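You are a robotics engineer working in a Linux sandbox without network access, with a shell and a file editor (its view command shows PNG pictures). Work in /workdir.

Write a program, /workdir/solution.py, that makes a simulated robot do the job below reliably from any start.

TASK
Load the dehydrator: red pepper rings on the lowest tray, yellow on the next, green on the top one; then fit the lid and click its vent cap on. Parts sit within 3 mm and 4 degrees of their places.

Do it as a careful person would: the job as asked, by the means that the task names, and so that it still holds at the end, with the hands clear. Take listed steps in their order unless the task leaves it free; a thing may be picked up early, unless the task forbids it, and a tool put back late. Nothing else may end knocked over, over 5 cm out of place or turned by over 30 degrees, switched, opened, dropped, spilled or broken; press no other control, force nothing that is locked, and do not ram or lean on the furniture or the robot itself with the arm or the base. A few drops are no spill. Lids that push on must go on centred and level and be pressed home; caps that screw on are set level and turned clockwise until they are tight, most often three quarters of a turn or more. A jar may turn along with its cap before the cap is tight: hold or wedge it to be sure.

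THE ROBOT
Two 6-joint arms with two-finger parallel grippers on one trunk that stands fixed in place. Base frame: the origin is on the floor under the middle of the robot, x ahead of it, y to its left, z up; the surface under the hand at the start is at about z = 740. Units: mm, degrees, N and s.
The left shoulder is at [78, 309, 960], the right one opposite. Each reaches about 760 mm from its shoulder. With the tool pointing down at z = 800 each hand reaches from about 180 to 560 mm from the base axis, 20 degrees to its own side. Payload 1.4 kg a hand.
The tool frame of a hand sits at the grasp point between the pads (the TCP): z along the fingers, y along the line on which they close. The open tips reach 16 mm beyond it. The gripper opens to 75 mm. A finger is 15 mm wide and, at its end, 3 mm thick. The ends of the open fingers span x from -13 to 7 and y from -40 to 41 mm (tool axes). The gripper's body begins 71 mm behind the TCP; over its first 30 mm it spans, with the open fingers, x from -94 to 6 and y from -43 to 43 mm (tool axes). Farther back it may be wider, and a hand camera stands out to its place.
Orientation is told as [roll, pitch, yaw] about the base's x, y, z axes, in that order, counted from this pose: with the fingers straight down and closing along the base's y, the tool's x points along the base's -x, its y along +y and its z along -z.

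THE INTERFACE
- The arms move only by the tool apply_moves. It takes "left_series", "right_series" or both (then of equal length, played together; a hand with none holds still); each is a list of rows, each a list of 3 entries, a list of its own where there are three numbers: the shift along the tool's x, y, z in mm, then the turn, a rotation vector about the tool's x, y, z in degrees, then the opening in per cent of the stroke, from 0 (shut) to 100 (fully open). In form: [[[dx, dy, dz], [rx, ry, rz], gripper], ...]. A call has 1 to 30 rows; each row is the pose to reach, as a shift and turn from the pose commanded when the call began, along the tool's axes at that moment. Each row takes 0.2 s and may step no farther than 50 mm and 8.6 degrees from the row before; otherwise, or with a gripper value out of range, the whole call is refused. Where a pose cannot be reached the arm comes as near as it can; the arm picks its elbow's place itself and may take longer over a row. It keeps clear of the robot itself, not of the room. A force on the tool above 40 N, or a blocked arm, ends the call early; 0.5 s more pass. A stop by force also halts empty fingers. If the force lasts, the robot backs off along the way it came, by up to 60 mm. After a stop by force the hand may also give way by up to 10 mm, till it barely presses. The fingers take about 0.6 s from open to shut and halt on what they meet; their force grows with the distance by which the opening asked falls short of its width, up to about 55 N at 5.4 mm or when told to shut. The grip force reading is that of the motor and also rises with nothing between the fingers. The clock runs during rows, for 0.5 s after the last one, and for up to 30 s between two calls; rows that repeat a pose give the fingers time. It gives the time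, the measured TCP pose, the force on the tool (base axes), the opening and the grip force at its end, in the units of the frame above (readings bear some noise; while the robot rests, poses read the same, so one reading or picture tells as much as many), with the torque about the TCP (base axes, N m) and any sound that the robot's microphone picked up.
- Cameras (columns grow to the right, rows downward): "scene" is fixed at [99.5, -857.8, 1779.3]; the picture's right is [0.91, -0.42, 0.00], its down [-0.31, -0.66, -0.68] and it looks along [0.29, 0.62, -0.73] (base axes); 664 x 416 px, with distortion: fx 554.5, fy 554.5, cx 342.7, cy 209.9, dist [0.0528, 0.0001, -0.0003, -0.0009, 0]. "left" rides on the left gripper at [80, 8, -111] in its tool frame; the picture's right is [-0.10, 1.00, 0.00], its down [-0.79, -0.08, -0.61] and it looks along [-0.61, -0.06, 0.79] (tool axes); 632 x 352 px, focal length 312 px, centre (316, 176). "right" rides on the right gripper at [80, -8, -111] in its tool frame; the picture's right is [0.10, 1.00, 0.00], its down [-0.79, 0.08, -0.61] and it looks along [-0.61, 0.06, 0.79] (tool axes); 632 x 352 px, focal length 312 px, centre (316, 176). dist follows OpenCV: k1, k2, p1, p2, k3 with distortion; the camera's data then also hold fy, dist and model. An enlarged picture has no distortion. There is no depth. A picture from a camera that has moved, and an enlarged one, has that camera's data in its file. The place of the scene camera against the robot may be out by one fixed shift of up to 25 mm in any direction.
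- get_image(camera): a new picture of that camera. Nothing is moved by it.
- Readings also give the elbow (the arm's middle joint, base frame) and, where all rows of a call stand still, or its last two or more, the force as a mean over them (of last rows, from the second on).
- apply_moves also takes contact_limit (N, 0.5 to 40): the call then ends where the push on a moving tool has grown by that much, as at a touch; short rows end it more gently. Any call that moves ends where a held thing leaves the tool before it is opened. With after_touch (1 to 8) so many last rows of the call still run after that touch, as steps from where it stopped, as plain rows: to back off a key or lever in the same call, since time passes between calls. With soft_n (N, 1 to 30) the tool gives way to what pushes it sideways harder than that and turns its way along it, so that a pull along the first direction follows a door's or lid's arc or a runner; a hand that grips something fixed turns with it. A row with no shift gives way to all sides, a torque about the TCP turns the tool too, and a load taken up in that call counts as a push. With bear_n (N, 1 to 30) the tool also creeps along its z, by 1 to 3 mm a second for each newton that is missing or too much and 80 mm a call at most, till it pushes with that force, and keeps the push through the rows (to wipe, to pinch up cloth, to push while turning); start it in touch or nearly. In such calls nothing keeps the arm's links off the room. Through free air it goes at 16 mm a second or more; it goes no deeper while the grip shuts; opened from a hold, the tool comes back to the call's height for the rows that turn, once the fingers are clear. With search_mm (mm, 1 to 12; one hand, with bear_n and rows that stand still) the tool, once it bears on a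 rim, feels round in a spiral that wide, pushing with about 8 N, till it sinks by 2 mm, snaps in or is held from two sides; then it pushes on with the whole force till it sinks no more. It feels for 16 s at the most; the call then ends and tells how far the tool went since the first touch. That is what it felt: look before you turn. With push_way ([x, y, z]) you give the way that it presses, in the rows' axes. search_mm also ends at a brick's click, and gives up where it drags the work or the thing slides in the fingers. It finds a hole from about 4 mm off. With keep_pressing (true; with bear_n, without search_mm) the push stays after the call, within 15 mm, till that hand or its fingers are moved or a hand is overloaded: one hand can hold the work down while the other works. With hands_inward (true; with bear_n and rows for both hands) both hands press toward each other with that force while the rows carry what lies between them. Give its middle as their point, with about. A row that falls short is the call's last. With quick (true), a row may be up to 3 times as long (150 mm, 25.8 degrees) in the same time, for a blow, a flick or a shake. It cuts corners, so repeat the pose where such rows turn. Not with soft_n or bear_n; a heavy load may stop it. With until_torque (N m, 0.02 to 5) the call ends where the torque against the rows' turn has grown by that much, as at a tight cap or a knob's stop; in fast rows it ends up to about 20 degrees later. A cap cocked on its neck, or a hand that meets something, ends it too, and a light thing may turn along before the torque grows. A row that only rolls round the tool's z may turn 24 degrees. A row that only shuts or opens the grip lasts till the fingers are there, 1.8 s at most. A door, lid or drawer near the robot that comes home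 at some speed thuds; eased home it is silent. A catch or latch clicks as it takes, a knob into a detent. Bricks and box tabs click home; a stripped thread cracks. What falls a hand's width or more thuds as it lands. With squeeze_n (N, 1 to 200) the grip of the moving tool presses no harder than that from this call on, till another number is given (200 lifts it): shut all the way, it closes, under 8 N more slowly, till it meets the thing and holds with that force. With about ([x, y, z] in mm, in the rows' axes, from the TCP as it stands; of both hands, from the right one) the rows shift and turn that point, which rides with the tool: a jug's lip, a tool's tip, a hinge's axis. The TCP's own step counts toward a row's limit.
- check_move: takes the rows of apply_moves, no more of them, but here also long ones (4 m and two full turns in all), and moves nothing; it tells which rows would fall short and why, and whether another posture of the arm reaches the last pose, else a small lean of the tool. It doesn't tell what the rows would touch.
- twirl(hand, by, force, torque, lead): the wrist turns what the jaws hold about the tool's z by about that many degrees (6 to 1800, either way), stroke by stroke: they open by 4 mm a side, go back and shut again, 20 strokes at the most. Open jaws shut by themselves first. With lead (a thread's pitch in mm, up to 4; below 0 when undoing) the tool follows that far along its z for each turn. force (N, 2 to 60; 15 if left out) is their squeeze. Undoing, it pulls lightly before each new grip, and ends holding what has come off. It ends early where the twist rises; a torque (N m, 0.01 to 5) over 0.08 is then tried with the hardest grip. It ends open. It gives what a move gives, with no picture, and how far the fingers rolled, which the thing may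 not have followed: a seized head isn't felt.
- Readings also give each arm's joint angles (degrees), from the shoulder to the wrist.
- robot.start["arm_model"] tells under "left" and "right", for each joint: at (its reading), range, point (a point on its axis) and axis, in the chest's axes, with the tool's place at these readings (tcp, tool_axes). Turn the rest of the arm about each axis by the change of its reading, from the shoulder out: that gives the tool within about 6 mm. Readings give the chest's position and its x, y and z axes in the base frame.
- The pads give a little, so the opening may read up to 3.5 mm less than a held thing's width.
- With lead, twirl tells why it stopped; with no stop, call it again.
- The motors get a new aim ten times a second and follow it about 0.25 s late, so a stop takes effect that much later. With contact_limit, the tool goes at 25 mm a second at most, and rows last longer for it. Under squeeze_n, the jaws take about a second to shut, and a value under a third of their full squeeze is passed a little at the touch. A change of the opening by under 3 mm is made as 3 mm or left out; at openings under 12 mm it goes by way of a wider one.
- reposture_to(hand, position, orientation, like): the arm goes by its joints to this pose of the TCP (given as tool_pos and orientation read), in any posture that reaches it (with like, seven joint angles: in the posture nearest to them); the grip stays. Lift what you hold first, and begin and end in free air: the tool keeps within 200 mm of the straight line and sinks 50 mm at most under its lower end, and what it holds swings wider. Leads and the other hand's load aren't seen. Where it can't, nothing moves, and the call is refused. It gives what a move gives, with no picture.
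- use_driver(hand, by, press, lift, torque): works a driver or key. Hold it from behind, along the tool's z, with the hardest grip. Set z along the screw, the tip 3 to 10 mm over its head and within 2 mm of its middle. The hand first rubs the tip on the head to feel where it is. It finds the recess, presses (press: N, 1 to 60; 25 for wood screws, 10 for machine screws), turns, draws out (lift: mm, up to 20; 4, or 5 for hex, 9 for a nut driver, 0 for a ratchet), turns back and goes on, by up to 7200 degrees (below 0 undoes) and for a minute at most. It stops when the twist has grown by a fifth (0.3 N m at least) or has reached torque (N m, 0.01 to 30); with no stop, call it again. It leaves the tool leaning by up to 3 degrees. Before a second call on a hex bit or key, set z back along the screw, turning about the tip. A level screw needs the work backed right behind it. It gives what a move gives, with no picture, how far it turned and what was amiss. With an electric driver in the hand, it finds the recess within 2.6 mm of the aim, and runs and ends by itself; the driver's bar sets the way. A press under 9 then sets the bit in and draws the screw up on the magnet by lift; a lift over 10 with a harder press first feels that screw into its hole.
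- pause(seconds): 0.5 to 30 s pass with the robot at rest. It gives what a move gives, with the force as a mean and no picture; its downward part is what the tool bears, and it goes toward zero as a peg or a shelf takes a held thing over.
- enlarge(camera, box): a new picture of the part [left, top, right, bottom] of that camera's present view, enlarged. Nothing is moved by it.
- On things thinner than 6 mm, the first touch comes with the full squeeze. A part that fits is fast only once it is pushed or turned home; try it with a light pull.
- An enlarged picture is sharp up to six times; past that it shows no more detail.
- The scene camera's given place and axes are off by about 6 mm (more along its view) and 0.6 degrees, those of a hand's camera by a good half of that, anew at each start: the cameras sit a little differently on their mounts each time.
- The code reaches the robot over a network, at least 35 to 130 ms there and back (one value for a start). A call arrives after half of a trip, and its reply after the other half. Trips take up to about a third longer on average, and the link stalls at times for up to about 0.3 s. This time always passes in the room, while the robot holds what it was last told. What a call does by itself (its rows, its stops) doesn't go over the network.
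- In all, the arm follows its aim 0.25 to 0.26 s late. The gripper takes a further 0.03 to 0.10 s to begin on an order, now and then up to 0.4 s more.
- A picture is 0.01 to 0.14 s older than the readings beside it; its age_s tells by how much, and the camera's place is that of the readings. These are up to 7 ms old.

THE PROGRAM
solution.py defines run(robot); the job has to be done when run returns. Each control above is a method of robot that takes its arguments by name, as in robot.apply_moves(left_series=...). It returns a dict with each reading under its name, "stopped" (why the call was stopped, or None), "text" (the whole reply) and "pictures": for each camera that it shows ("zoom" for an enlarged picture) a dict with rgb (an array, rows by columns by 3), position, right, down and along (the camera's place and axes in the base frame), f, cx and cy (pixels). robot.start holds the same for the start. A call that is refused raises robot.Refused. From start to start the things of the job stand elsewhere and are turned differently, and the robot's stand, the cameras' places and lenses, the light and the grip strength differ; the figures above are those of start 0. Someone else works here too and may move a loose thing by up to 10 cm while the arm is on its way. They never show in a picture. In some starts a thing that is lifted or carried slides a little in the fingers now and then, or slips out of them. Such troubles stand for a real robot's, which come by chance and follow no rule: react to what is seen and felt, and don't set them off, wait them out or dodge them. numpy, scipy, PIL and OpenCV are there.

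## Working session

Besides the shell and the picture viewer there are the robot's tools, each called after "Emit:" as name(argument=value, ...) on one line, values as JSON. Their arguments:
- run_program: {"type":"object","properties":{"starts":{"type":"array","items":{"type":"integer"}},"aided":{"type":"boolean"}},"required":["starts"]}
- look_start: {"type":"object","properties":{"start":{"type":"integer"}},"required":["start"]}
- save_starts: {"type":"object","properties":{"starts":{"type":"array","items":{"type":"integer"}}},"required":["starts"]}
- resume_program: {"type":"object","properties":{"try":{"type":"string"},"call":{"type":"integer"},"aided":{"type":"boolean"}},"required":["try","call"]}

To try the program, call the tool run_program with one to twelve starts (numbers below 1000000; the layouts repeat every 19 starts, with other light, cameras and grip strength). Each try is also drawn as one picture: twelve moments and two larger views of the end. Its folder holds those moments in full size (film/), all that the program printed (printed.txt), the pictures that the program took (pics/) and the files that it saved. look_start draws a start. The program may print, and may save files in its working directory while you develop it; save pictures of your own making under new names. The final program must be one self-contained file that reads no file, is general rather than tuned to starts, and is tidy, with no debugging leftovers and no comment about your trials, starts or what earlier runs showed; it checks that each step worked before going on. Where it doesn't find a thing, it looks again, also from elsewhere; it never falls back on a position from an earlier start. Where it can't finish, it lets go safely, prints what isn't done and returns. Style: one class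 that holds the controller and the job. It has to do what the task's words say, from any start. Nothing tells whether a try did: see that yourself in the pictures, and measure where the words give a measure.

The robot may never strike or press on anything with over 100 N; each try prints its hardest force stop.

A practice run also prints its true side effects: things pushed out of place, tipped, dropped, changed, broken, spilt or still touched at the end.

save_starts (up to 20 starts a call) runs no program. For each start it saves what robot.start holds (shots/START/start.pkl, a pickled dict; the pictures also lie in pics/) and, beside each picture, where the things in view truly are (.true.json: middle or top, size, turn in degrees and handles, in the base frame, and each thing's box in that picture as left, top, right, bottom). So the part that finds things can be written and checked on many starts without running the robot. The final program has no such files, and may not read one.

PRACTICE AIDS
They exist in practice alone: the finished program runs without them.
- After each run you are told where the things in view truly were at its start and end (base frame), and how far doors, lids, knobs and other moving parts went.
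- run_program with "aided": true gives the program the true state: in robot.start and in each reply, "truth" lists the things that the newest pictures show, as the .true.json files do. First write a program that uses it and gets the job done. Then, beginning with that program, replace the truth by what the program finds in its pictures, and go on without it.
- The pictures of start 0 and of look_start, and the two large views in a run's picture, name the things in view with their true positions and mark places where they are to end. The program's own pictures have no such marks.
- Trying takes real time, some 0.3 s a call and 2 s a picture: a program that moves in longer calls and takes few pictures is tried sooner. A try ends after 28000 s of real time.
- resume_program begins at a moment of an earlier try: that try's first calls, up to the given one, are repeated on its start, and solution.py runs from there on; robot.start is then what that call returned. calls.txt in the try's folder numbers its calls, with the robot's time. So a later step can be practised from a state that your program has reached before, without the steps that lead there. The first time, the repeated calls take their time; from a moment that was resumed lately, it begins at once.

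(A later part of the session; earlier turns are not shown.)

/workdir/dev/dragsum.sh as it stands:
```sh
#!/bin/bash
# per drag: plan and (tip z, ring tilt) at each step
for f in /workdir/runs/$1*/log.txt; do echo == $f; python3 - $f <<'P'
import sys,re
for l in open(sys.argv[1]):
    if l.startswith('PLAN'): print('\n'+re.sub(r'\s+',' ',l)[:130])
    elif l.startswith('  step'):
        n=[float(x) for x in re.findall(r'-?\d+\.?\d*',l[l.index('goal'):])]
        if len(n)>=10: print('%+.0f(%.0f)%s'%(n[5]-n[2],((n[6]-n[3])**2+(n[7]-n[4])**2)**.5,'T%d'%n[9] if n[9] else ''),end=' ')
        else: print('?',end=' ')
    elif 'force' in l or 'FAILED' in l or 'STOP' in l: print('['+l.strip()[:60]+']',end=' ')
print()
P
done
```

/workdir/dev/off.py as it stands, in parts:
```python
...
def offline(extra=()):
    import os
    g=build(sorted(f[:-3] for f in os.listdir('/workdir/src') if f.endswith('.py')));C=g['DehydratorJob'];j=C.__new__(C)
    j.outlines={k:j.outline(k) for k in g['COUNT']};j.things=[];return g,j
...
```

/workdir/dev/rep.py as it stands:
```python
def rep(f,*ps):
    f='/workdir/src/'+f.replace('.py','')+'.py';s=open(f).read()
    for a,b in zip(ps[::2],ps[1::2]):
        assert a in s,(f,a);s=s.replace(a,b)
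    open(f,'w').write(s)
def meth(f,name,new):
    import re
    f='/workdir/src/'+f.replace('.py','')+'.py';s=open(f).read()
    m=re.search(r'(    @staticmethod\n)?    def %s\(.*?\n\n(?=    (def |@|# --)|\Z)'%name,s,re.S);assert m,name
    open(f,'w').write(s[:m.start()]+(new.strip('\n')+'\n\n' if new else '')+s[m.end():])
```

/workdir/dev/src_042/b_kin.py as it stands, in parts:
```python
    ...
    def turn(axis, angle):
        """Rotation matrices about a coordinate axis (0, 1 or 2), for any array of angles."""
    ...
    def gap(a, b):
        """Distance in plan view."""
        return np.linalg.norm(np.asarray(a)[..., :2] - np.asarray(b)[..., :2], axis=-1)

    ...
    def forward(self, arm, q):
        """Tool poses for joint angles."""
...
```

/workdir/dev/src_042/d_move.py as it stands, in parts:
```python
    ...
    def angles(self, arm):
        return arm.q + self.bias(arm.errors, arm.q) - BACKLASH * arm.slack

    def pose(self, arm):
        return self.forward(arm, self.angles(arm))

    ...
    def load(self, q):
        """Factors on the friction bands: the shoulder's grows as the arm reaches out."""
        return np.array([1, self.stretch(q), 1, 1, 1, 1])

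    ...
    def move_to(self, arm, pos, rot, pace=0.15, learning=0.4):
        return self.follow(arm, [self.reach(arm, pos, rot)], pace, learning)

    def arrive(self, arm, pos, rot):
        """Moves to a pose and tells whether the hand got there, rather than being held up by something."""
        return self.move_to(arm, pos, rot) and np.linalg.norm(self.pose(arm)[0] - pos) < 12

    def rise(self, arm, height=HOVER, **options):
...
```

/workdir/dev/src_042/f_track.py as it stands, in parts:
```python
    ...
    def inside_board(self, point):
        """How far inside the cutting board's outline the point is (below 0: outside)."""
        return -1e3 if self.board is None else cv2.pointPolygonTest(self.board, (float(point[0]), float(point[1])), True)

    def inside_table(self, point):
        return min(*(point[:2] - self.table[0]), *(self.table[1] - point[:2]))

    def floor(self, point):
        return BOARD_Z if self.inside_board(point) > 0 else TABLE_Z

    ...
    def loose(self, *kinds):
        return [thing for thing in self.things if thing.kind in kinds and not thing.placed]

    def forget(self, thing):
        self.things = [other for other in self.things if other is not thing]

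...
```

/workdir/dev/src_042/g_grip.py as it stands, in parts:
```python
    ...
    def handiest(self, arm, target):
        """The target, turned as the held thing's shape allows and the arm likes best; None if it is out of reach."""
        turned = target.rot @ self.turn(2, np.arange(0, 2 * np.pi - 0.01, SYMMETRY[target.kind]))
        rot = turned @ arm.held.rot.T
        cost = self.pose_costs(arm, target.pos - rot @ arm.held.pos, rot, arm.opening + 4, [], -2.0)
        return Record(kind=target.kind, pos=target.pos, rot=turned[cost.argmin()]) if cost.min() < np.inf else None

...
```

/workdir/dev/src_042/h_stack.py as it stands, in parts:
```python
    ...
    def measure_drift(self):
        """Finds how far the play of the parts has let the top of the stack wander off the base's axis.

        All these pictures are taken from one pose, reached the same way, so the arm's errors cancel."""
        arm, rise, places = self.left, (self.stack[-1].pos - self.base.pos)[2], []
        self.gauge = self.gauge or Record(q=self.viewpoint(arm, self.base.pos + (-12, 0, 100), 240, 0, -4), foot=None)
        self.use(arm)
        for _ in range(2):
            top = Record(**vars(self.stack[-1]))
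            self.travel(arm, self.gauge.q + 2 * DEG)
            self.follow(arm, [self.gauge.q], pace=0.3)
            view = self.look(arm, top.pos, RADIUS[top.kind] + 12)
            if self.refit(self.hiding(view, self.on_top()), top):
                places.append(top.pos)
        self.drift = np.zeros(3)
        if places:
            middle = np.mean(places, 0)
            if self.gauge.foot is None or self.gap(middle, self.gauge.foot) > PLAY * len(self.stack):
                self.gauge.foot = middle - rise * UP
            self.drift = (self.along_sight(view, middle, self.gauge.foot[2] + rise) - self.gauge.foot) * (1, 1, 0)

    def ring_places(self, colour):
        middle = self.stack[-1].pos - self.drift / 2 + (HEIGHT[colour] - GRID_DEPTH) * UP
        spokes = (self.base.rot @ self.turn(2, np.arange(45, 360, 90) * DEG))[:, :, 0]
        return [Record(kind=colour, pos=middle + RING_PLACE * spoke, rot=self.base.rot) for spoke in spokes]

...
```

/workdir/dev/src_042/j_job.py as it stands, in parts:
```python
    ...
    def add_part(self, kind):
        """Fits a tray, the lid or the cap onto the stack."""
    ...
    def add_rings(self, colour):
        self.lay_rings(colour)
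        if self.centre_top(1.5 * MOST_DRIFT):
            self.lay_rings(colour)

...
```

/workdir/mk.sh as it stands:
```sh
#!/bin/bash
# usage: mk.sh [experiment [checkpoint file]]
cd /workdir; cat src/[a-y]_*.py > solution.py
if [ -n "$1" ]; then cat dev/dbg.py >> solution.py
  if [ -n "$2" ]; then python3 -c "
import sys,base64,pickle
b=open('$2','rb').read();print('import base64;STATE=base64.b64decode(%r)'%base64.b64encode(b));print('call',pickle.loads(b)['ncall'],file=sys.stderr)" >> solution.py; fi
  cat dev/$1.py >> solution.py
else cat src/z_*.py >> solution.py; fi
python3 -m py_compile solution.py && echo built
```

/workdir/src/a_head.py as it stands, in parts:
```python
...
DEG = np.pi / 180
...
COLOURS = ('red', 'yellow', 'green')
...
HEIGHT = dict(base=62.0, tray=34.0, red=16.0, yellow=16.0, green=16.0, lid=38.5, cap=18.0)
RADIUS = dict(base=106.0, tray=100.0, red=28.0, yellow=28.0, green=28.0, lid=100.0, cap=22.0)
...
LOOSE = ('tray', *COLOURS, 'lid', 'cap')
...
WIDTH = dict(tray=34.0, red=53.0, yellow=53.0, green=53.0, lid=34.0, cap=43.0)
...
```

Emit:
run_program(starts=[95,76,82,84], aided=true)

```text
start 95: the program ran to its end; ended at 454 s after 191 calls; force stops 0; side effects: none; picture: runs/044_start95/film.png
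truly, at the start (base frame, mm): dehydrator base middle [513.0, 168.0, 771.0], turned -90.0 degrees; drying tray middle [374.0, 406.0, 757.0], turned -4.0 degrees; red pepper ring middle [420.0, -213.0, 758.0], turned 95.0 degrees; red pepper ring middle [327.0, -104.0, 758.0], turned 25.0 degrees; red pepper ring middle [515.0, -211.0, 758.0], turned -164.0 degrees; red pepper ring middle [331.0, 30.0, 758.0], turned -35.0 degrees; drying tray middle [408.0, 646.0, 757.0], turned 7.0 degrees; yellow pepper ring middle [684.0, 164.0, 748.0], turned 42.0 degrees; yellow pepper ring middle [459.0, -300.0, 758.0], turned -155.0 degrees; yellow pepper ring middle [376.0, -375.0, 748.0], turned -81.0 degrees; yellow pepper ring middle [546.0, -372.0, 748.0], turned -77.0 degrees; drying tray middle [619.0, 422.0, 757.0], turned 5.0 degrees; green pepper ring middle [683.0, 56.0, 748.0], turned -60.0 degrees; green pepper ring middle [333.0, -275.0, 758.0], turned 35.0 degrees; green pepper ring middle [413.0, -58.0, 758.0], turned 1.0 degrees; green pepper ring middle [500.0, -133.0, 758.0], turned 165.0 degrees
truly, at the end (base frame, mm): dehydrator base middle [513.0, 168.0, 771.0], turned -90.0 degrees; drying tray middle [374.0, 406.0, 757.0], turned -4.0 degrees; red pepper ring middle [420.0, -213.0, 758.0], turned 95.0 degrees; red pepper ring middle [327.0, -104.0, 758.0], turned 25.0 degrees; red pepper ring middle [515.0, -211.0, 758.0], turned -164.0 degrees; red pepper ring middle [331.0, 30.0, 758.0], turned -35.0 degrees; drying tray middle [408.0, 646.0, 757.0], turned 7.0 degrees; yellow pepper ring middle [679.0, 239.0, 748.0], turned 40.0 degrees; yellow pepper ring middle [459.0, -300.0, 758.0], turned -155.0 degrees; yellow pepper ring middle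 [376.0, -375.0, 748.0], turned -81.0 degrees; yellow pepper ring middle [546.0, -372.0, 748.0], turned -77.0 degrees; drying tray middle [619.0, 422.0, 757.0], turned 5.0 degrees; green pepper ring middle [603.0, -21.0, 748.0], turned -75.0 degrees; green pepper ring middle [333.0, -275.0, 758.0], turned 35.0 degrees; green pepper ring middle [413.0, -58.0, 758.0], turned 1.0 degrees; green pepper ring middle [500.0, -133.0, 758.0], turned 165.0 degrees

start 76: the program ran to its end; ended at 459 s after 196 calls; force stops 0; side effects: none; picture: runs/044_start76/film.png
truly, at the start (base frame, mm): dehydrator base middle [513.0, 168.0, 771.0], turned -90.0 degrees; drying tray middle [374.0, 406.0, 757.0], turned -4.0 degrees; red pepper ring middle [420.0, -213.0, 758.0], turned 95.0 degrees; red pepper ring middle [327.0, -104.0, 758.0], turned 25.0 degrees; red pepper ring middle [515.0, -211.0, 758.0], turned -164.0 degrees; red pepper ring middle [331.0, 30.0, 758.0], turned -35.0 degrees; drying tray middle [408.0, 646.0, 757.0], turned 7.0 degrees; yellow pepper ring middle [684.0, 164.0, 748.0], turned 42.0 degrees; yellow pepper ring middle [459.0, -300.0, 758.0], turned -155.0 degrees; yellow pepper ring middle [376.0, -375.0, 748.0], turned -81.0 degrees; yellow pepper ring middle [546.0, -372.0, 748.0], turned -77.0 degrees; drying tray middle [619.0, 422.0, 757.0], turned 5.0 degrees; green pepper ring middle [683.0, 56.0, 748.0], turned -60.0 degrees; green pepper ring middle [333.0, -275.0, 758.0], turned 35.0 degrees; green pepper ring middle [413.0, -58.0, 758.0], turned 1.0 degrees; green pepper ring middle [500.0, -133.0, 758.0], turned 165.0 degrees
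truly, at the end (base frame, mm): dehydrator base middle [513.0, 168.0, 771.0], turned -90.0 degrees; drying tray middle [374.0, 406.0, 757.0], turned -4.0 degrees; red pepper ring middle [420.0, -213.0, 758.0], turned 95.0 degrees; red pepper ring middle [327.0, -104.0, 758.0], turned 25.0 degrees; red pepper ring middle [515.0, -211.0, 758.0], turned -164.0 degrees; red pepper ring middle [331.0, 30.0, 758.0], turned -35.0 degrees; drying tray middle [408.0, 646.0, 757.0], turned 7.0 degrees; yellow pepper ring middle [670.0, 278.0, 748.0], turned 25.0 degrees; yellow pepper ring middle [459.0, -300.0, 758.0], turned -155.0 degrees; yellow pepper ring middle [376.0, -375.0, 748.0], turned -81.0 degrees; yellow pepper ring middle [546.0, -372.0, 748.0], turned -77.0 degrees; drying tray middle [619.0, 422.0, 757.0], turned 5.0 degrees; green pepper ring middle [592.0, -30.0, 748.0], turned -56.0 degrees; green pepper ring middle [333.0, -275.0, 758.0], turned 35.0 degrees; green pepper ring middle [413.0, -58.0, 758.0], turned 1.0 degrees; green pepper ring middle [500.0, -133.0, 758.0], turned 165.0 degrees

start 82: the program ran to its end; ended at 346 s after 147 calls; force stops 0; side effects: none; picture: runs/044_start82/film.png
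truly, at the start (base frame, mm): dehydrator base middle [509.0, 362.0, 771.0], turned -89.0 degrees; drying tray middle [393.0, 613.0, 757.0], turned 0.0 degrees; red pepper ring middle [635.0, 190.0, 748.0], turned -65.0 degrees; red pepper ring middle [345.0, 95.0, 758.0], turned 23.0 degrees; red pepper ring middle [427.0, -183.0, 748.0], turned 82.0 degrees; red pepper ring middle [345.0, 181.0, 758.0], turned 53.0 degrees; drying tray middle [408.0, 846.0, 757.0], turned 7.0 degrees; yellow pepper ring middle [534.0, 138.0, 758.0], turned 65.0 degrees; yellow pepper ring middle [430.0, -77.0, 758.0], turned 25.0 degrees; yellow pepper ring middle [401.0, 4.0, 758.0], turned 98.0 degrees; yellow pepper ring middle [517.0, -78.0, 758.0], turned 40.0 degrees; drying tray middle [626.0, 630.0, 757.0], turned 14.0 degrees; green pepper ring middle [640.0, -166.0, 748.0], turned 50.0 degrees; green pepper ring middle [351.0, -144.0, 754.0], turned -12.0 degrees; green pepper ring middle [668.0, 345.0, 748.0], turned -29.0 degrees; green pepper ring middle [433.0, 96.0, 758.0], turned 64.0 degrees
truly, at the end (base frame, mm): dehydrator base middle [509.0, 362.0, 771.0], turned -89.0 degrees; drying tray middle [393.0, 613.0, 757.0], turned 0.0 degrees; red pepper ring middle [635.0, 190.0, 748.0], turned -65.0 degrees; red pepper ring middle [345.0, 95.0, 758.0], turned 23.0 degrees; red pepper ring middle [427.0, -183.0, 748.0], turned 82.0 degrees; red pepper ring middle [345.0, 181.0, 758.0], turned 53.0 degrees; drying tray middle [408.0, 846.0, 757.0], turned 7.0 degrees; yellow pepper ring middle [534.0, 138.0, 758.0], turned 65.0 degrees; yellow pepper ring middle [430.0, -77.0, 758.0], turned 25.0 degrees; yellow pepper ring middle [401.0, 4.0, 758.0],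 turned 98.0 degrees; yellow pepper ring middle [517.0, -78.0, 758.0], turned 40.0 degrees; drying tray middle [626.0, 630.0, 757.0], turned 14.0 degrees; green pepper ring middle [640.0, -166.0, 748.0], turned 50.0 degrees; green pepper ring middle [351.0, -144.0, 754.0], turned -12.0 degrees; green pepper ring middle [330.0, -55.0, 758.0], turned -144.0 degrees; green pepper ring middle [433.0, 96.0, 758.0], turned 64.0 degrees

start 84: the program ran to its end; ended at 174 s after 74 calls; force stops 0; side effects: none; picture: runs/044_start84/film.png
truly, at the start (base frame, mm): dehydrator base middle [511.0, 286.0, 771.0], turned -91.0 degrees; drying tray middle [393.0, 513.0, 757.0], turned 0.0 degrees; red pepper ring middle [407.0, -89.0, 758.0], turned 11.0 degrees; red pepper ring middle [517.0, -164.0, 758.0], turned -5.0 degrees; red pepper ring middle [531.0, -85.0, 758.0], turned 165.0 degrees; red pepper ring middle [315.0, 80.0, 758.0], turned 55.0 degrees; drying tray middle [419.0, 739.0, 757.0], turned 7.0 degrees; yellow pepper ring middle [419.0, 83.0, 758.0], turned 129.0 degrees; yellow pepper ring middle [451.0, -288.0, 748.0], turned 27.0 degrees; yellow pepper ring middle [320.0, -90.0, 758.0], turned 37.0 degrees; yellow pepper ring middle [422.0, -170.0, 758.0], turned 148.0 degrees; drying tray middle [666.0, 665.0, 757.0], turned -171.0 degrees; green pepper ring middle [516.0, 77.0, 758.0], turned -62.0 degrees; green pepper ring middle [323.0, -177.0, 758.0], turned 35.0 degrees; green pepper ring middle [696.0, 152.0, 748.0], turned 85.0 degrees; green pepper ring middle [435.0, -8.0, 758.0], turned -100.0 degrees
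truly, at the end (base frame, mm): dehydrator base middle [511.0, 286.0, 771.0], turned -91.0 degrees; drying tray middle [393.0, 513.0, 757.0], turned 0.0 degrees; red pepper ring middle [407.0, -89.0, 758.0], turned 11.0 degrees; red pepper ring middle [517.0, -164.0, 758.0], turned -5.0 degrees; red pepper ring middle [531.0, -85.0, 758.0], turned 165.0 degrees; red pepper ring middle [315.0, 80.0, 758.0], turned 55.0 degrees; drying tray middle [419.0, 739.0, 757.0], turned 7.0 degrees; yellow pepper ring middle [419.0, 83.0, 758.0], turned 129.0 degrees; yellow pepper ring middle [451.0, -288.0, 748.0], turned 27.0 degrees; yellow pepper ring middle [320.0, -90.0, 758.0], turned 37.0 degrees; yellow pepper ring middle [422.0, -170.0, 758.0], turned 148.0 degrees; drying tray middle [666.0, 665.0, 757.0], turned -171.0 degrees; green pepper ring middle [516.0, 77.0, 758.0], turned -62.0 degrees; green pepper ring middle [323.0, -177.0, 758.0], turned 35.0 degrees; green pepper ring middle [696.0, 152.0, 748.0], turned 85.0 degrees; green pepper ring middle [435.0, -8.0, 758.0], turned -100.0 degrees
```

```bash
cd /workdir/dev; ./dragsum.sh 044; grep -E 'PLAN|step' ../runs/044_start95/log.txt | tail -16 | cut -c1-170; grep CHECK ../runs/044*/log.txt
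```

```text
== /workdir/runs/044_start76/log.txt

PLAN left tool z [ 0.47 -0.18 -0.87] x [0.48 0.87 0.08] start [-7.47 2.87 0.33] path [-91.93 -77.13 0. ] cost 12.277182202432439 b
-2(9) -1(4) +9(3) +8(14) +9(4) +7(14) +8(5) +6(13) +8(6) +6(13) +6(8) +5(11) +7(9) +6(12) +2(13) +1(13) 
PLAN left tool z [ 0.45 -0.36 -0.82] x [-0.42 0.72 -0.55] start [-7.13 5.77 2.4 ] path [-20.84 118.18 0. ] cost 14.503906877336288
-17(17) -10(22) 
PLAN left tool z [ 0.5 -0.02 -0.87] x [-0.74 -0.54 -0.41] start [-7.99 0.37 2.31] path [-20.84 118.18 0. ] cost 16.783547791008864
-5(12) +2(13) +4(12) +2(26) +4(18) +3(28) +6(18) +3(28) +4(22) +4(29) +3(22) +2(29) +3(22) +4(30) +2(22) -2(22) 
== /workdir/runs/044_start82/log.txt

PLAN left tool z [ 0.33 -0.08 -0.94] x [0.28 0.96 0.01] start [-5.31 1.33 1.11] path [-13.89 -78.78 0. ] cost 17.089555344537388 b
+2(12) +3(13) +6(15) +5(17) +7(14) +5(16) +8(13) +7(17) +7(15) +5(17) +1(12) +2(12) 
== /workdir/runs/044_start84/log.txt

== /workdir/runs/044_start95/log.txt

PLAN left tool z [ 0.5 -0.29 -0.82] x [ 0.03 0.95 -0.31] start [-7.94 4.6 0.98] path [-91.93 -77.13 0. ] cost 11.162192056439688 b
+1(7) -1(7) +4(8) +4(20) +8(12) +5(23) +5(14) +5(22) +5(16) +4(23) +6(17) +4(24) +6(18) +5(25) -0(19) -3(19) 
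PLAN left tool z [ 0.37 -0.21 -0.91] x [ 0.37 0.93 -0.07] start [-5.86 3.37 0.9 ] path [-13.89 78.78 0. ] cost 15.28885781245173 b
+3(8) +0(11) +7(11) +3(24) +6(13) +4(25) +9(16) +4(25) +11(20) +5(28) +4(21) +0(21) [<take FAILED] 
  step v64 144 goal [574.3 -24.8 749.5] tip [578.7 -26.5 754.7] ring (array([603., -21., 756.]), 0, -75.0) True
  step v65 146 goal [583.5 -17.1 749.5] tip [584.1 -17.2 749.4] ring (array([603., -21., 756.]), 0, -75.0) True
  step v66 148 goal [584.1 -17.2 789.4] tip [584.3 -17.1 786.6] ring (array([603., -21., 756.]), 0, -75.0) True
PLAN left tool z [ 0.37 -0.21 -0.91] x [ 0.37  0.93 -0.07] start [-5.86  3.37  0.9 ] path [-13.89  78.78   0.  ] cost 15.28885781245173 blind False
  step v70 157 goal [676.8 166.1 771.1] tip [677.2 167.3 774. ] ring (array([684., 164., 756.]), 0, 42.0) True
  step v72 160 goal [674.2 169.8 747.3] tip [674.2 170.  747.8] ring (array([684., 164., 756.]), 0, 42.0) True
  step v73 162 goal [674.2 169.8 739.3] tip [675.2 170.7 746. ] ring (array([684., 164., 756.]), 0, 42.0) True
  step v74 164 goal [668.6 201.3 747.3] tip [670.1 200.3 750. ] ring (array([683., 180., 756.]), 0, 40.0) True
  step v75 166 goal [670.7 189.5 739.3] tip [675.7 192.1 744.9] ring (array([682., 181., 756.]), 0, 40.0) True
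  step v76 168 goal [665.1 221.  747.3] tip [668.8 219.9 751.1] ring (array([682., 199., 756.]), 0, 40.0) True
  step v77 170 goal [667.2 209.2 739.3] tip [673.7 213.1 748.6] ring (array([682., 199., 756.]), 0, 40.0) True
  step v78 172 goal [661.7 240.7 747.3] tip [667.2 239.6 751. ] ring (array([681., 219., 756.]), 0, 41.0) True
  step v79 174 goal [663.7 228.9 739.3] tip [670.4 235.6 750.2] ring (array([681., 219., 756.]), 0, 41.0) True
  step v80 176 goal [658.2 260.4 747.3] tip [662.2 260.1 752.2] ring (array([679., 238., 756.]), 0, 40.0) True
  step v81 178 goal [660.3 248.6 747.3] tip [663.9 253.6 751.3] ring (array([679., 239., 756.]), 0, 40.0) True
  step v82 180 goal [663.9 253.6 791.3] tip [664.8 253.8 791.5] ring (array([679., 239., 756.]), 0, 40.0) True
../runs/044_start76/log.txt:CHECKPOINT survey call 98 time 261.5
../runs/044_start76/log.txt:CHECKPOINT prep call 108 time 291.1
../runs/044_start76/log.txt:CHECKPOINT 1_clear_base call 196 time 459.1
../runs/044_start82/log.txt:CHECKPOINT survey call 87 time 220.0
../runs/044_start82/log.txt:CHECKPOINT prep call 97 time 247.9
../runs/044_start82/log.txt:CHECKPOINT 1_clear_base call 147 time 346.4
../runs/044_start84/log.txt:CHECKPOINT survey call 65 time 126.7
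../runs/044_start84/log.txt:CHECKPOINT prep call 74 time 173.8
../runs/044_start84/log.txt:CHECKPOINT 1_clear_base call 74 time 173.8
../runs/044_start95/log.txt:CHECKPOINT survey call 99 time 262.9
../runs/044_start95/log.txt:CHECKPOINT prep call 109 time 291.4
../runs/044_start95/log.txt:CHECKPOINT 1_clear_base call 191 time 453.6
```

```bash
cd /workdir/runs; tail -22 044_start95/log.txt | cut -c1-190; echo; grep -vE '  step|thing' 044_start76/log.txt | tail -32 | cut -c1-190
```

```text
   refit v71 yellow [674.2 169.8 756.9] yaw -47.9 lean 0.3 d [-2.6  3.8 -1.8] m 0.84 s 0.82  | true [684. 164. 756.] 42.0 0
  step v72 160 goal [674.2 169.8 747.3] tip [674.2 170.  747.8] ring (array([684., 164., 756.]), 0, 42.0) True
   settle 0 moves [-0.   0.2  0.4] [-0.  -0.  -0.3]
  step v73 162 goal [674.2 169.8 739.3] tip [675.2 170.7 746. ] ring (array([684., 164., 756.]), 0, 42.0) True
  step v74 164 goal [668.6 201.3 747.3] tip [670.1 200.3 750. ] ring (array([683., 180., 756.]), 0, 40.0) True
  step v75 166 goal [670.7 189.5 739.3] tip [675.7 192.1 744.9] ring (array([682., 181., 756.]), 0, 40.0) True
  step v76 168 goal [665.1 221.  747.3] tip [668.8 219.9 751.1] ring (array([682., 199., 756.]), 0, 40.0) True
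  step v77 170 goal [667.2 209.2 739.3] tip [673.7 213.1 748.6] ring (array([682., 199., 756.]), 0, 40.0) True
  step v78 172 goal [661.7 240.7 747.3] tip [667.2 239.6 751. ] ring (array([681., 219., 756.]), 0, 41.0) True
  step v79 174 goal [663.7 228.9 739.3] tip [670.4 235.6 750.2] ring (array([681., 219., 756.]), 0, 41.0) True
  step v80 176 goal [658.2 260.4 747.3] tip [662.2 260.1 752.2] ring (array([679., 238., 756.]), 0, 40.0) True
  step v81 178 goal [660.3 248.6 747.3] tip [663.9 253.6 751.3] ring (array([679., 239., 756.]), 0, 40.0) True
  step v82 180 goal [663.9 253.6 791.3] tip [664.8 253.8 791.5] ring (array([679., 239., 756.]), 0, 40.0) True
>inspect 180 left yellow [660.3 248.6 756.9] yaw -47.9 lean 0.3
>relay 183 yellow [665.5 247.4 756.5] yaw -48.9 lean 0.6
>inspect 183 left yellow [665.5 247.4 756.5] yaw -48.9 lean 0.6
>take 185 left yellow [667.3 248.5 757.7] yaw -49.3 lean 0.8 cost 6.5 tilt 30
   refit v85 yellow [671.  249.  757.3] yaw -48.9 lean 0.3 d [ 3.7  0.6 -0.4] m 0.86 s 1.00  | true [679. 239. 756.] 40.0 0
   refit v86 yellow [672.1 246.3 755.9] yaw -48.7 lean 0.0 d [ 1.1 -2.8 -1.4] m 0.84 s 1.00  | true [679. 239. 756.] 40.0 0
<take FAILED
CHECKPOINT 1_clear_base call 191 time 453.6
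END

>survey 39
CHECKPOINT survey call 98 time 261.5
table [ 232.5  -433.31  928.5   790.69] card 731.5017584873469 board [ 261.   29.  283. -327.  555. -310.  533.   46.]
   refit v43 base [502.5 174.6 802.6] yaw 0.0 lean 0.1 d [ 2.  -0.1  0.6] m 0.91 s 0.87  | true [513. 168. 802.] -90.0 0
   refit v44 base [500.6 175.3 803.1] yaw -0.0 lean 0.3 d [0.1 0.6 1.2] m 0.97 s 0.86  | true [513. 168. 802.] -90.0 0
   refit v45 base [500.6 173.5 803.2] yaw -0.0 lean 0.1 d [ 0.1 -1.2  1.2] m 0.97 s 0.85  | true [513. 168. 802.] -90.0 0
   refit v46 base [500.8 174.2 803.6] yaw -0.0 lean 0.0 d [ 0.3 -0.5  1.6] m 0.96 s 0.87  | true [513. 168. 802.] -90.0 0
CHECKPOINT prep call 108 time 291.1
>clear_base 108
>relay 108 green [672.7  66.6 754.8] yaw 30.2 lean 0.6
>inspect 108 left green [672.7  66.6 754.8] yaw 30.2 lean 0.6
>inspect 110 left green [679.3  57.1 757.5] yaw 29.9 lean 1.5
PLAN left tool z [ 0.47 -0.18 -0.87] x [0.48 0.87 0.08] start [-7.47  2.87  0.33] path [-91.93 -77.13   0.  ] cost 12.277182202432439 blind False
>drag 112 green [675.8  63.2 755.3] yaw 30.3 lean 1.4 cost 12.3 tilt 30
   refit v49 green [675.8  63.2 755.3] yaw 30.3 lean 1.4 d [ 2.7 -4.9  2.7] m 0.28 s 0.76 FAIL | true [683.  56. 756.] -60.0 0
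   refit v49 green [674.4  55.8 758.1] yaw 30.2 lean 1.0 d [ 0. -0. -0.] m 0.82 s 0.72  | true [683.  56. 756.] -60.0 0
   refit v51 green [677.1  58.9 756.3] yaw 31.1 lean 1.0 d [ 2.7  3.1 -1.8] m 0.86 s 0.78  | true [683.  56. 756.] -60.0 0
   settle 0 moves [ 2.3 -1.  -0.7] [-0.3 -0.9  0.3]
>inspect 148 left green [585.1 -18.2 756.3] yaw 31.1 lean 1.0
>relay 151 green [674.3 172.5 756.9] yaw -47.1 lean 1.2
>inspect 151 left green [674.3 172.5 756.9] yaw -47.1 lean 1.2
PLAN left tool z [ 0.45 -0.36 -0.82] x [-0.42  0.72 -0.55] start [-7.13  5.77  2.4 ] path [-20.84 118.18   0.  ] cost 14.503906877336288 blind False
>drag 153 yellow [680.1 168.3 758. ] yaw -48.5 lean 1.4 cost 14.5 tilt 35
   refit v69 yellow [677.4 172.9 756.8] yaw -47.8 lean 0.5 d [-2.7  4.7 -1.2] m 0.85 s 1.00  | true [684. 164. 756.] 42.0 0
>relay 159 yellow [677.4 172.9 756.8] yaw -47.8 lean 0.5
>inspect 159 left yellow [677.4 172.9 756.8] yaw -47.8 lean 0.5
PLAN left tool z [ 0.5  -0.02 -0.87] x [-0.74 -0.54 -0.41] start [-7.99  0.37  2.31] path [-20.84 118.18   0.  ] cost 16.783547791008864 blind True
>drag 161 yellow [673.5 173.2 756.1] yaw -48.4 lean 0.4 cost 16.8 tilt 30
   settle 0 moves [ 0.1 -1.9  1.8] [-0.1 -0.2 -0.1]
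>inspect 194 left yellow [652.7 291.4 756.1] yaw -48.4 lean 0.4
CHECKPOINT 1_clear_base call 196 time 459.1
END
```

```bash
cd /workdir/dev; grep -A4 '>drag 153' ../runs/044_start76/log.txt | cut -c1-200; cat > t6.py <<'E'
from off import *
g,j=offline();DEG=g['DEG']
for r,ns in (('044_start76',(68,69,70,71)),('044_start95',(84,85,86))):
  for n in ns:
    d=pickle.load(open(f'/workdir/runs/{r}/v%03d.pkl'%n,'rb'));a=d['arm']
    p,R=j.forward(a,j.angles(a))
    print(r,n,d['call'],'q',a.q/DEG,'cmd-q',(a.command-a.q)/DEG,'tcp',p,'fail',[f[0] for f in a.failures])
  print(a.band/DEG, a.errors[:6]/DEG)
E
python3 t6.py; sed -n 185,192p ../runs/044_start95/calls.txt
```

```text
>drag 153 yellow [680.1 168.3 758. ] yaw -48.5 lean 1.4 cost 14.5 tilt 35
   refit v69 yellow [677.4 172.9 756.8] yaw -47.8 lean 0.5 d [-2.7  4.7 -1.2] m 0.85 s 1.00  | true [684. 164. 756.] 42.0 0
  step v70 157 goal [677.4 172.9 772.1] tip [671.7 175.5 754.8] ring (array([684., 164., 756.]), 0, 42.0) True
  step v71 159 goal [671.7 175.5 794.8] tip [666.2 176.4 784.8] ring (array([684., 164., 756.]), 0, 42.0) True
>relay 159 yellow [677.4 172.9 756.8] yaw -47.8 lean 0.5
044_start76 68 153 q [ -11.38   61.62   17.83 -104.3    -1.67    3.53] cmd-q [-0.07 -0.44  0.53 -0.31 -0.22 -0.07] tcp [592.66 192.62 887.87] fail []
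044_start76 69 155 q [ -10.08   71.08   24.09 -132.16  -17.3   -37.33] cmd-q [ 0.21  0.76 -2.65  1.25 -0.76 -0.66] tcp [670.59 176.09 797.44] fail []
044_start76 70 157 q [  -9.35   74.67   22.56 -131.49  -18.06  -38.36] cmd-q [-0.12 -1.84 -0.11 -0.3  -0.16 -0.02] tcp [664.95 181.14 768.13] fail []
044_start76 71 159 q [  -9.41   71.14   22.38 -127.23  -18.01  -38.33] cmd-q [-0.02 -1.06 -0.37 -0.79  0.07 -0.02] tcp [659.57 182.04 798.23] fail [array([670.27, 178.71, 759.18])]
[[-0.63 -1.51 -0.29 -0.24 -0.97 -0.86]
 [ 0.78  2.1   0.99  0.5   0.74  0.82]] [ 0.    0.65 -0.46  4.34  1.96 -3.54]
044_start95 84 185 q [  -4.74   53.38   34.72 -112.02   -2.03    2.88] cmd-q [-0.03 -1.09  0.51 -0.48  0.02  0.03] tcp [581.35 257.8  882.27] fail []
044_start95 85 187 q [  -3.87   70.12   22.62 -127.71   -8.83  -10.16] cmd-q [ 0.36  0.72 -1.49  0.62 -0.79 -0.63] tcp [662.93 250.37 806.37] fail []
044_start95 86 189 q [  -3.49   74.27   19.84 -129.21   -9.26  -10.29] cmd-q [ 0.09 -0.1   0.36 -0.35 -0.39 -0.15] tcp [668.63 250.67 782.14] fail []
[[-0.6  -1.46 -0.2  -0.47 -0.91 -0.69]
 [ 0.6   1.97  0.74  0.34  0.8   0.72]] [ 0.    0.48 -0.22  4.2   1.93 -3.08]
185 436.8 s get_image
186 442.5 s apply_moves
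187 442.6 s get_image
188 445.9 s apply_moves
189 446.0 s get_image
190 449.1 s apply_moves
191 453.6 s apply_moves
```

```bash
cd /workdir/dev; python3 - <<'E'
from rep import *
rep('d_move','''        return self.move_to(arm, pos, rot) and np.linalg.norm(self.pose(arm)[0] - pos) < 12
''','''        for _ in range(2):
            if not self.move_to(arm, pos, rot):
                break
            if np.linalg.norm(self.pose(arm)[0] - pos) < 12:
                return True
        return False
''')
E
cat s17.py | head -30; ls ../runs/0{34,35,40,41,44}*/ck_survey.pkl | sed 's/.*runs\///;s/\/ck.*//' | awk -F'start' '{printf "%s(L%d) ", $0, $2%19}'; python3 - <<'E'
import pickle
d=pickle.load(open('/workdir/runs/041_start63/ck_survey.pkl','rb'));print(d.keys());print(vars(d['things'][3]).keys(), vars(d['left']).keys())
E
```

```text
from off import *
g,j=offline();globals().update(g)
for R,ck,at in (('/workdir/runs/041_start57/','ck_1_clear_base.pkl',(672,171)),('/workdir/runs/041_start63/','ck_survey.pkl',(677,343))):
  vars(j).update(pickle.load(open(R+ck,'rb')));ring=min(j.things,key=lambda t:j.gap(t.pos,at));print(ring.pos,j.base.pos,j.card_foot)
  arm=j.left;p0=ring.pos.copy()
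  for d in ((-10,0),(-5,3),(-3,-5),(0,0),(3,-4),(5,4),(10,0)):
    ring.pos=p0+(*d,0);t0=time.time();p=j.plan_drag(arm,ring)
    print(d,p and (round(p.cost,1),p.path[-1].round(),p.blind,np.degrees(j.inverse(arm,ring.pos+p.start,p.rot)).round()),round(time.time()-t0,1))
034_start1(L1) 034_start12(L12) 034_start14(L14) 034_start15(L15) 034_start16(L16) 034_start17(L17) 034_start18(L18) 034_start5(L5) 034_start7(L7) 034_start8(L8) 035_start21(L2) 035_start22(L3) 035_start23(L4) 035_start25(L6) 035_start28(L9) 035_start29(L10) 035_start30(L11) 035_start32(L13) 035_start36(L17) 035_start38(L0) 040_start39(L1) 040_start41(L3) 040_start43(L5) 040_start45(L7) 040_start46(L8) 040_start50(L12) 040_start52(L14) 040_start53(L15) 040_start54(L16) 040_start56(L18) 041_start57(L0) 041_start59(L2) 041_start61(L4) 041_start63(L6) 041_start66(L9) 041_start67(L10) 041_start68(L11) 041_start70(L13) 041_start73(L16) 041_start74(L17) 044_start76(L0) 044_start82(L6) 044_start84(L8) 044_start95(L0) dict_keys(['left', 'right', 'arms', 'snapped', 'things', 'stack', 'base', 'board', 'table', 'card_foot', 'gauge', 'drift', 'tag', 'last_fit', 'ncall'])
dict_keys(['kind', 'pos', 'rot', 'match', 'shown', 'placed', 'range']) dict_keys(['name', 'axis', 'q', 'command', 'grip', 'held', 'calibrated', 'failures', 'slack', 'band', 'errors', 'shift', 'white', 'opening', 'camera'])
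```

```bash
cd /workdir/dev; cat > mock.py <<'E'
# mock.py SEED0 N: planner Monte-Carlo with one thing displaced
import os;os.environ['OMP_NUM_THREADS']='1';os.environ['OPENBLAS_NUM_THREADS']='1'
from off import *
g,_=offline();globals().update(g)
files={}
for f in sorted(glob.glob('/workdir/runs/04[01]*/ck_survey.pkl')): files[int(f.split('start')[1].split('/')[0])%19]=f
class M(DehydratorJob):
    def __init__(s,f,rng):
        vars(s).update(pickle.load(open(f,'rb')));s.rng=rng;s.ev=[];s.worst=0
        for a in s.arms: a.failures=[];a.held=None
        s.gauge=1
    def use(s,arm): pass
    def search(s,kind,count): return len(s.loose(kind))>=count
    def inspect(s,arm,t): t.pos=t.pos+s.rng.normal(0,2,3)*(1,1,.3);return True
    def take(s,arm,t,grip):
        arm.held=Record(kind=t.kind,pos=-grip.pos@grip.rot,rot=grip.rot.T);arm.opening=WIDTH[t.kind];s.forget(t)
        if grip.cost>12: s.ev.append('%s%s(%d,%d)c%.0f'%(arm.name[0],t.kind,*t.pos[:2],grip.cost))
        return True
    def has_hold(s,arm): return arm.held is not None
    def carry_to(s,arm,t): s.target=t;return True
    def set_down(s,arm,spot):
        spot=s.handiest(arm,spot)
        if spot is None: s.ev.append('nodown');return False
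        s.things.append(Record(kind=spot.kind,pos=spot.pos,rot=spot.rot,placed=False));arm.held=None;return True
    def set_aside(s,arm): s.ev.append('aside');super().set_aside(arm)
    def drag(s,t,plan):
        s.ev.append('drag:%s(%d,%d)c%.0f'%(t.kind,*t.pos[:2],plan.cost));d=plan.path[-1];t.pos=t.pos+d*(1-8/np.linalg.norm(d))+s.rng.normal(0,5,3)*(1,1,0)
    def rehearse(s,c):
        a=s.left;a.held=Record(kind=c.target.kind,pos=-c.pos@c.rot,rot=c.rot.T);a.opening=75;t=s.handiest(a,c.target);a.held=None
        if t is None: s.ev.append('REHEARSE-NONE')
        return True
    def seat(s,a,t): return True
    click_on=seat
    def guide(s,a,t,h): return True
    def let_go(s,arm):
        t=Record(kind=s.target.kind,pos=s.target.pos,rot=s.target.rot,placed=True);s.things.append(t);arm.held=None
        if t.kind not in COLOURS: s.pending=t
    pending=None
    def check_part(s,kind):
        if s.pending is None: return False
        s.stack.append(s.pending);s.pending=None;return True
    def centre_top(s,m): return False
    def check_rings(s,c): return [p for p in s.ring_places(c) if not any(t.placed and t.kind==c and s.gap(t.pos,p.pos)<9 for t in s.things)]
    def perturb(s):
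        for _ in range(999):
            t=s.base if s.rng.random()<.3 else s.things[s.rng.integers(len(s.things))]
            a=s.rng.uniform(0,7);p=t.pos+s.rng.uniform(50,100)*np.array([np.cos(a),np.sin(a),0]);r=RADIUS[t.kind]
            if all(s.gap(p,o.pos)>r+RADIUS[o.kind]+8 for o in s.things if o is not t) and s.inside_table(p)>r and (p[0]+r<s.card_foot or abs(p[1]-s.base.pos[1])>225+r) and not -r<s.inside_board(p)<r and (t is not s.base or s.inside_board(p)<0):
                p[2]=s.floor(p)+HEIGHT[t.kind];s.moved='%s(%d,%d)->(%d,%d)'%(t.kind,*t.pos[:2],*p[:2]);t.pos=p;return
    def job(s):
        s.base.rot=s.turn(2,s.rng.normal(0,.05))
        try:
            for c in COLOURS: s.add_part('tray');s.add_rings(c)
            s.add_part('lid');s.add_part('cap');return 'ok'
        except Trouble as e: return 'FAIL '+str(e)+' '+' '.join('%s(%d,%d)'%(t.kind,*t.pos[:2]) for t in s.loose(*LOOSE) if t.kind in str(e))+' base(%d,%d)'%tuple(s.base.pos[:2])
if __name__=='__main__':
    seeds=range(int(sys.argv[1]),int(sys.argv[1])+int(sys.argv[2])) if sys.argv[1]!='-' else map(int,sys.argv[2:])
    for seed in seeds:
        t0=time.process_time();m=M(files[seed%19],np.random.default_rng(seed));m.moved=''
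        if seed>=19: m.perturb()
        r=m.job();print(seed,'L%d'%(seed%19),m.moved,r,' '.join(m.ev),'%ds'%(time.process_time()-t0),flush=True)
E
timeout 400 python3 mock.py 0 6
```

```text
0 L0  ok lgreen(670,68)c14 nodown aside drag:yellow(687,175)c14 12s
1 L1  ok  8s
2 L2  ok  10s
3 L3  ok  9s
4 L4  ok  9s
5 L5  ok  10s
```

```bash
cd /workdir/dev; (nohup nice python3 mock.py 6 380 > mock1.txt 2>&1 &) ; cd ..; ./mk.sh full
```

```text
built
```

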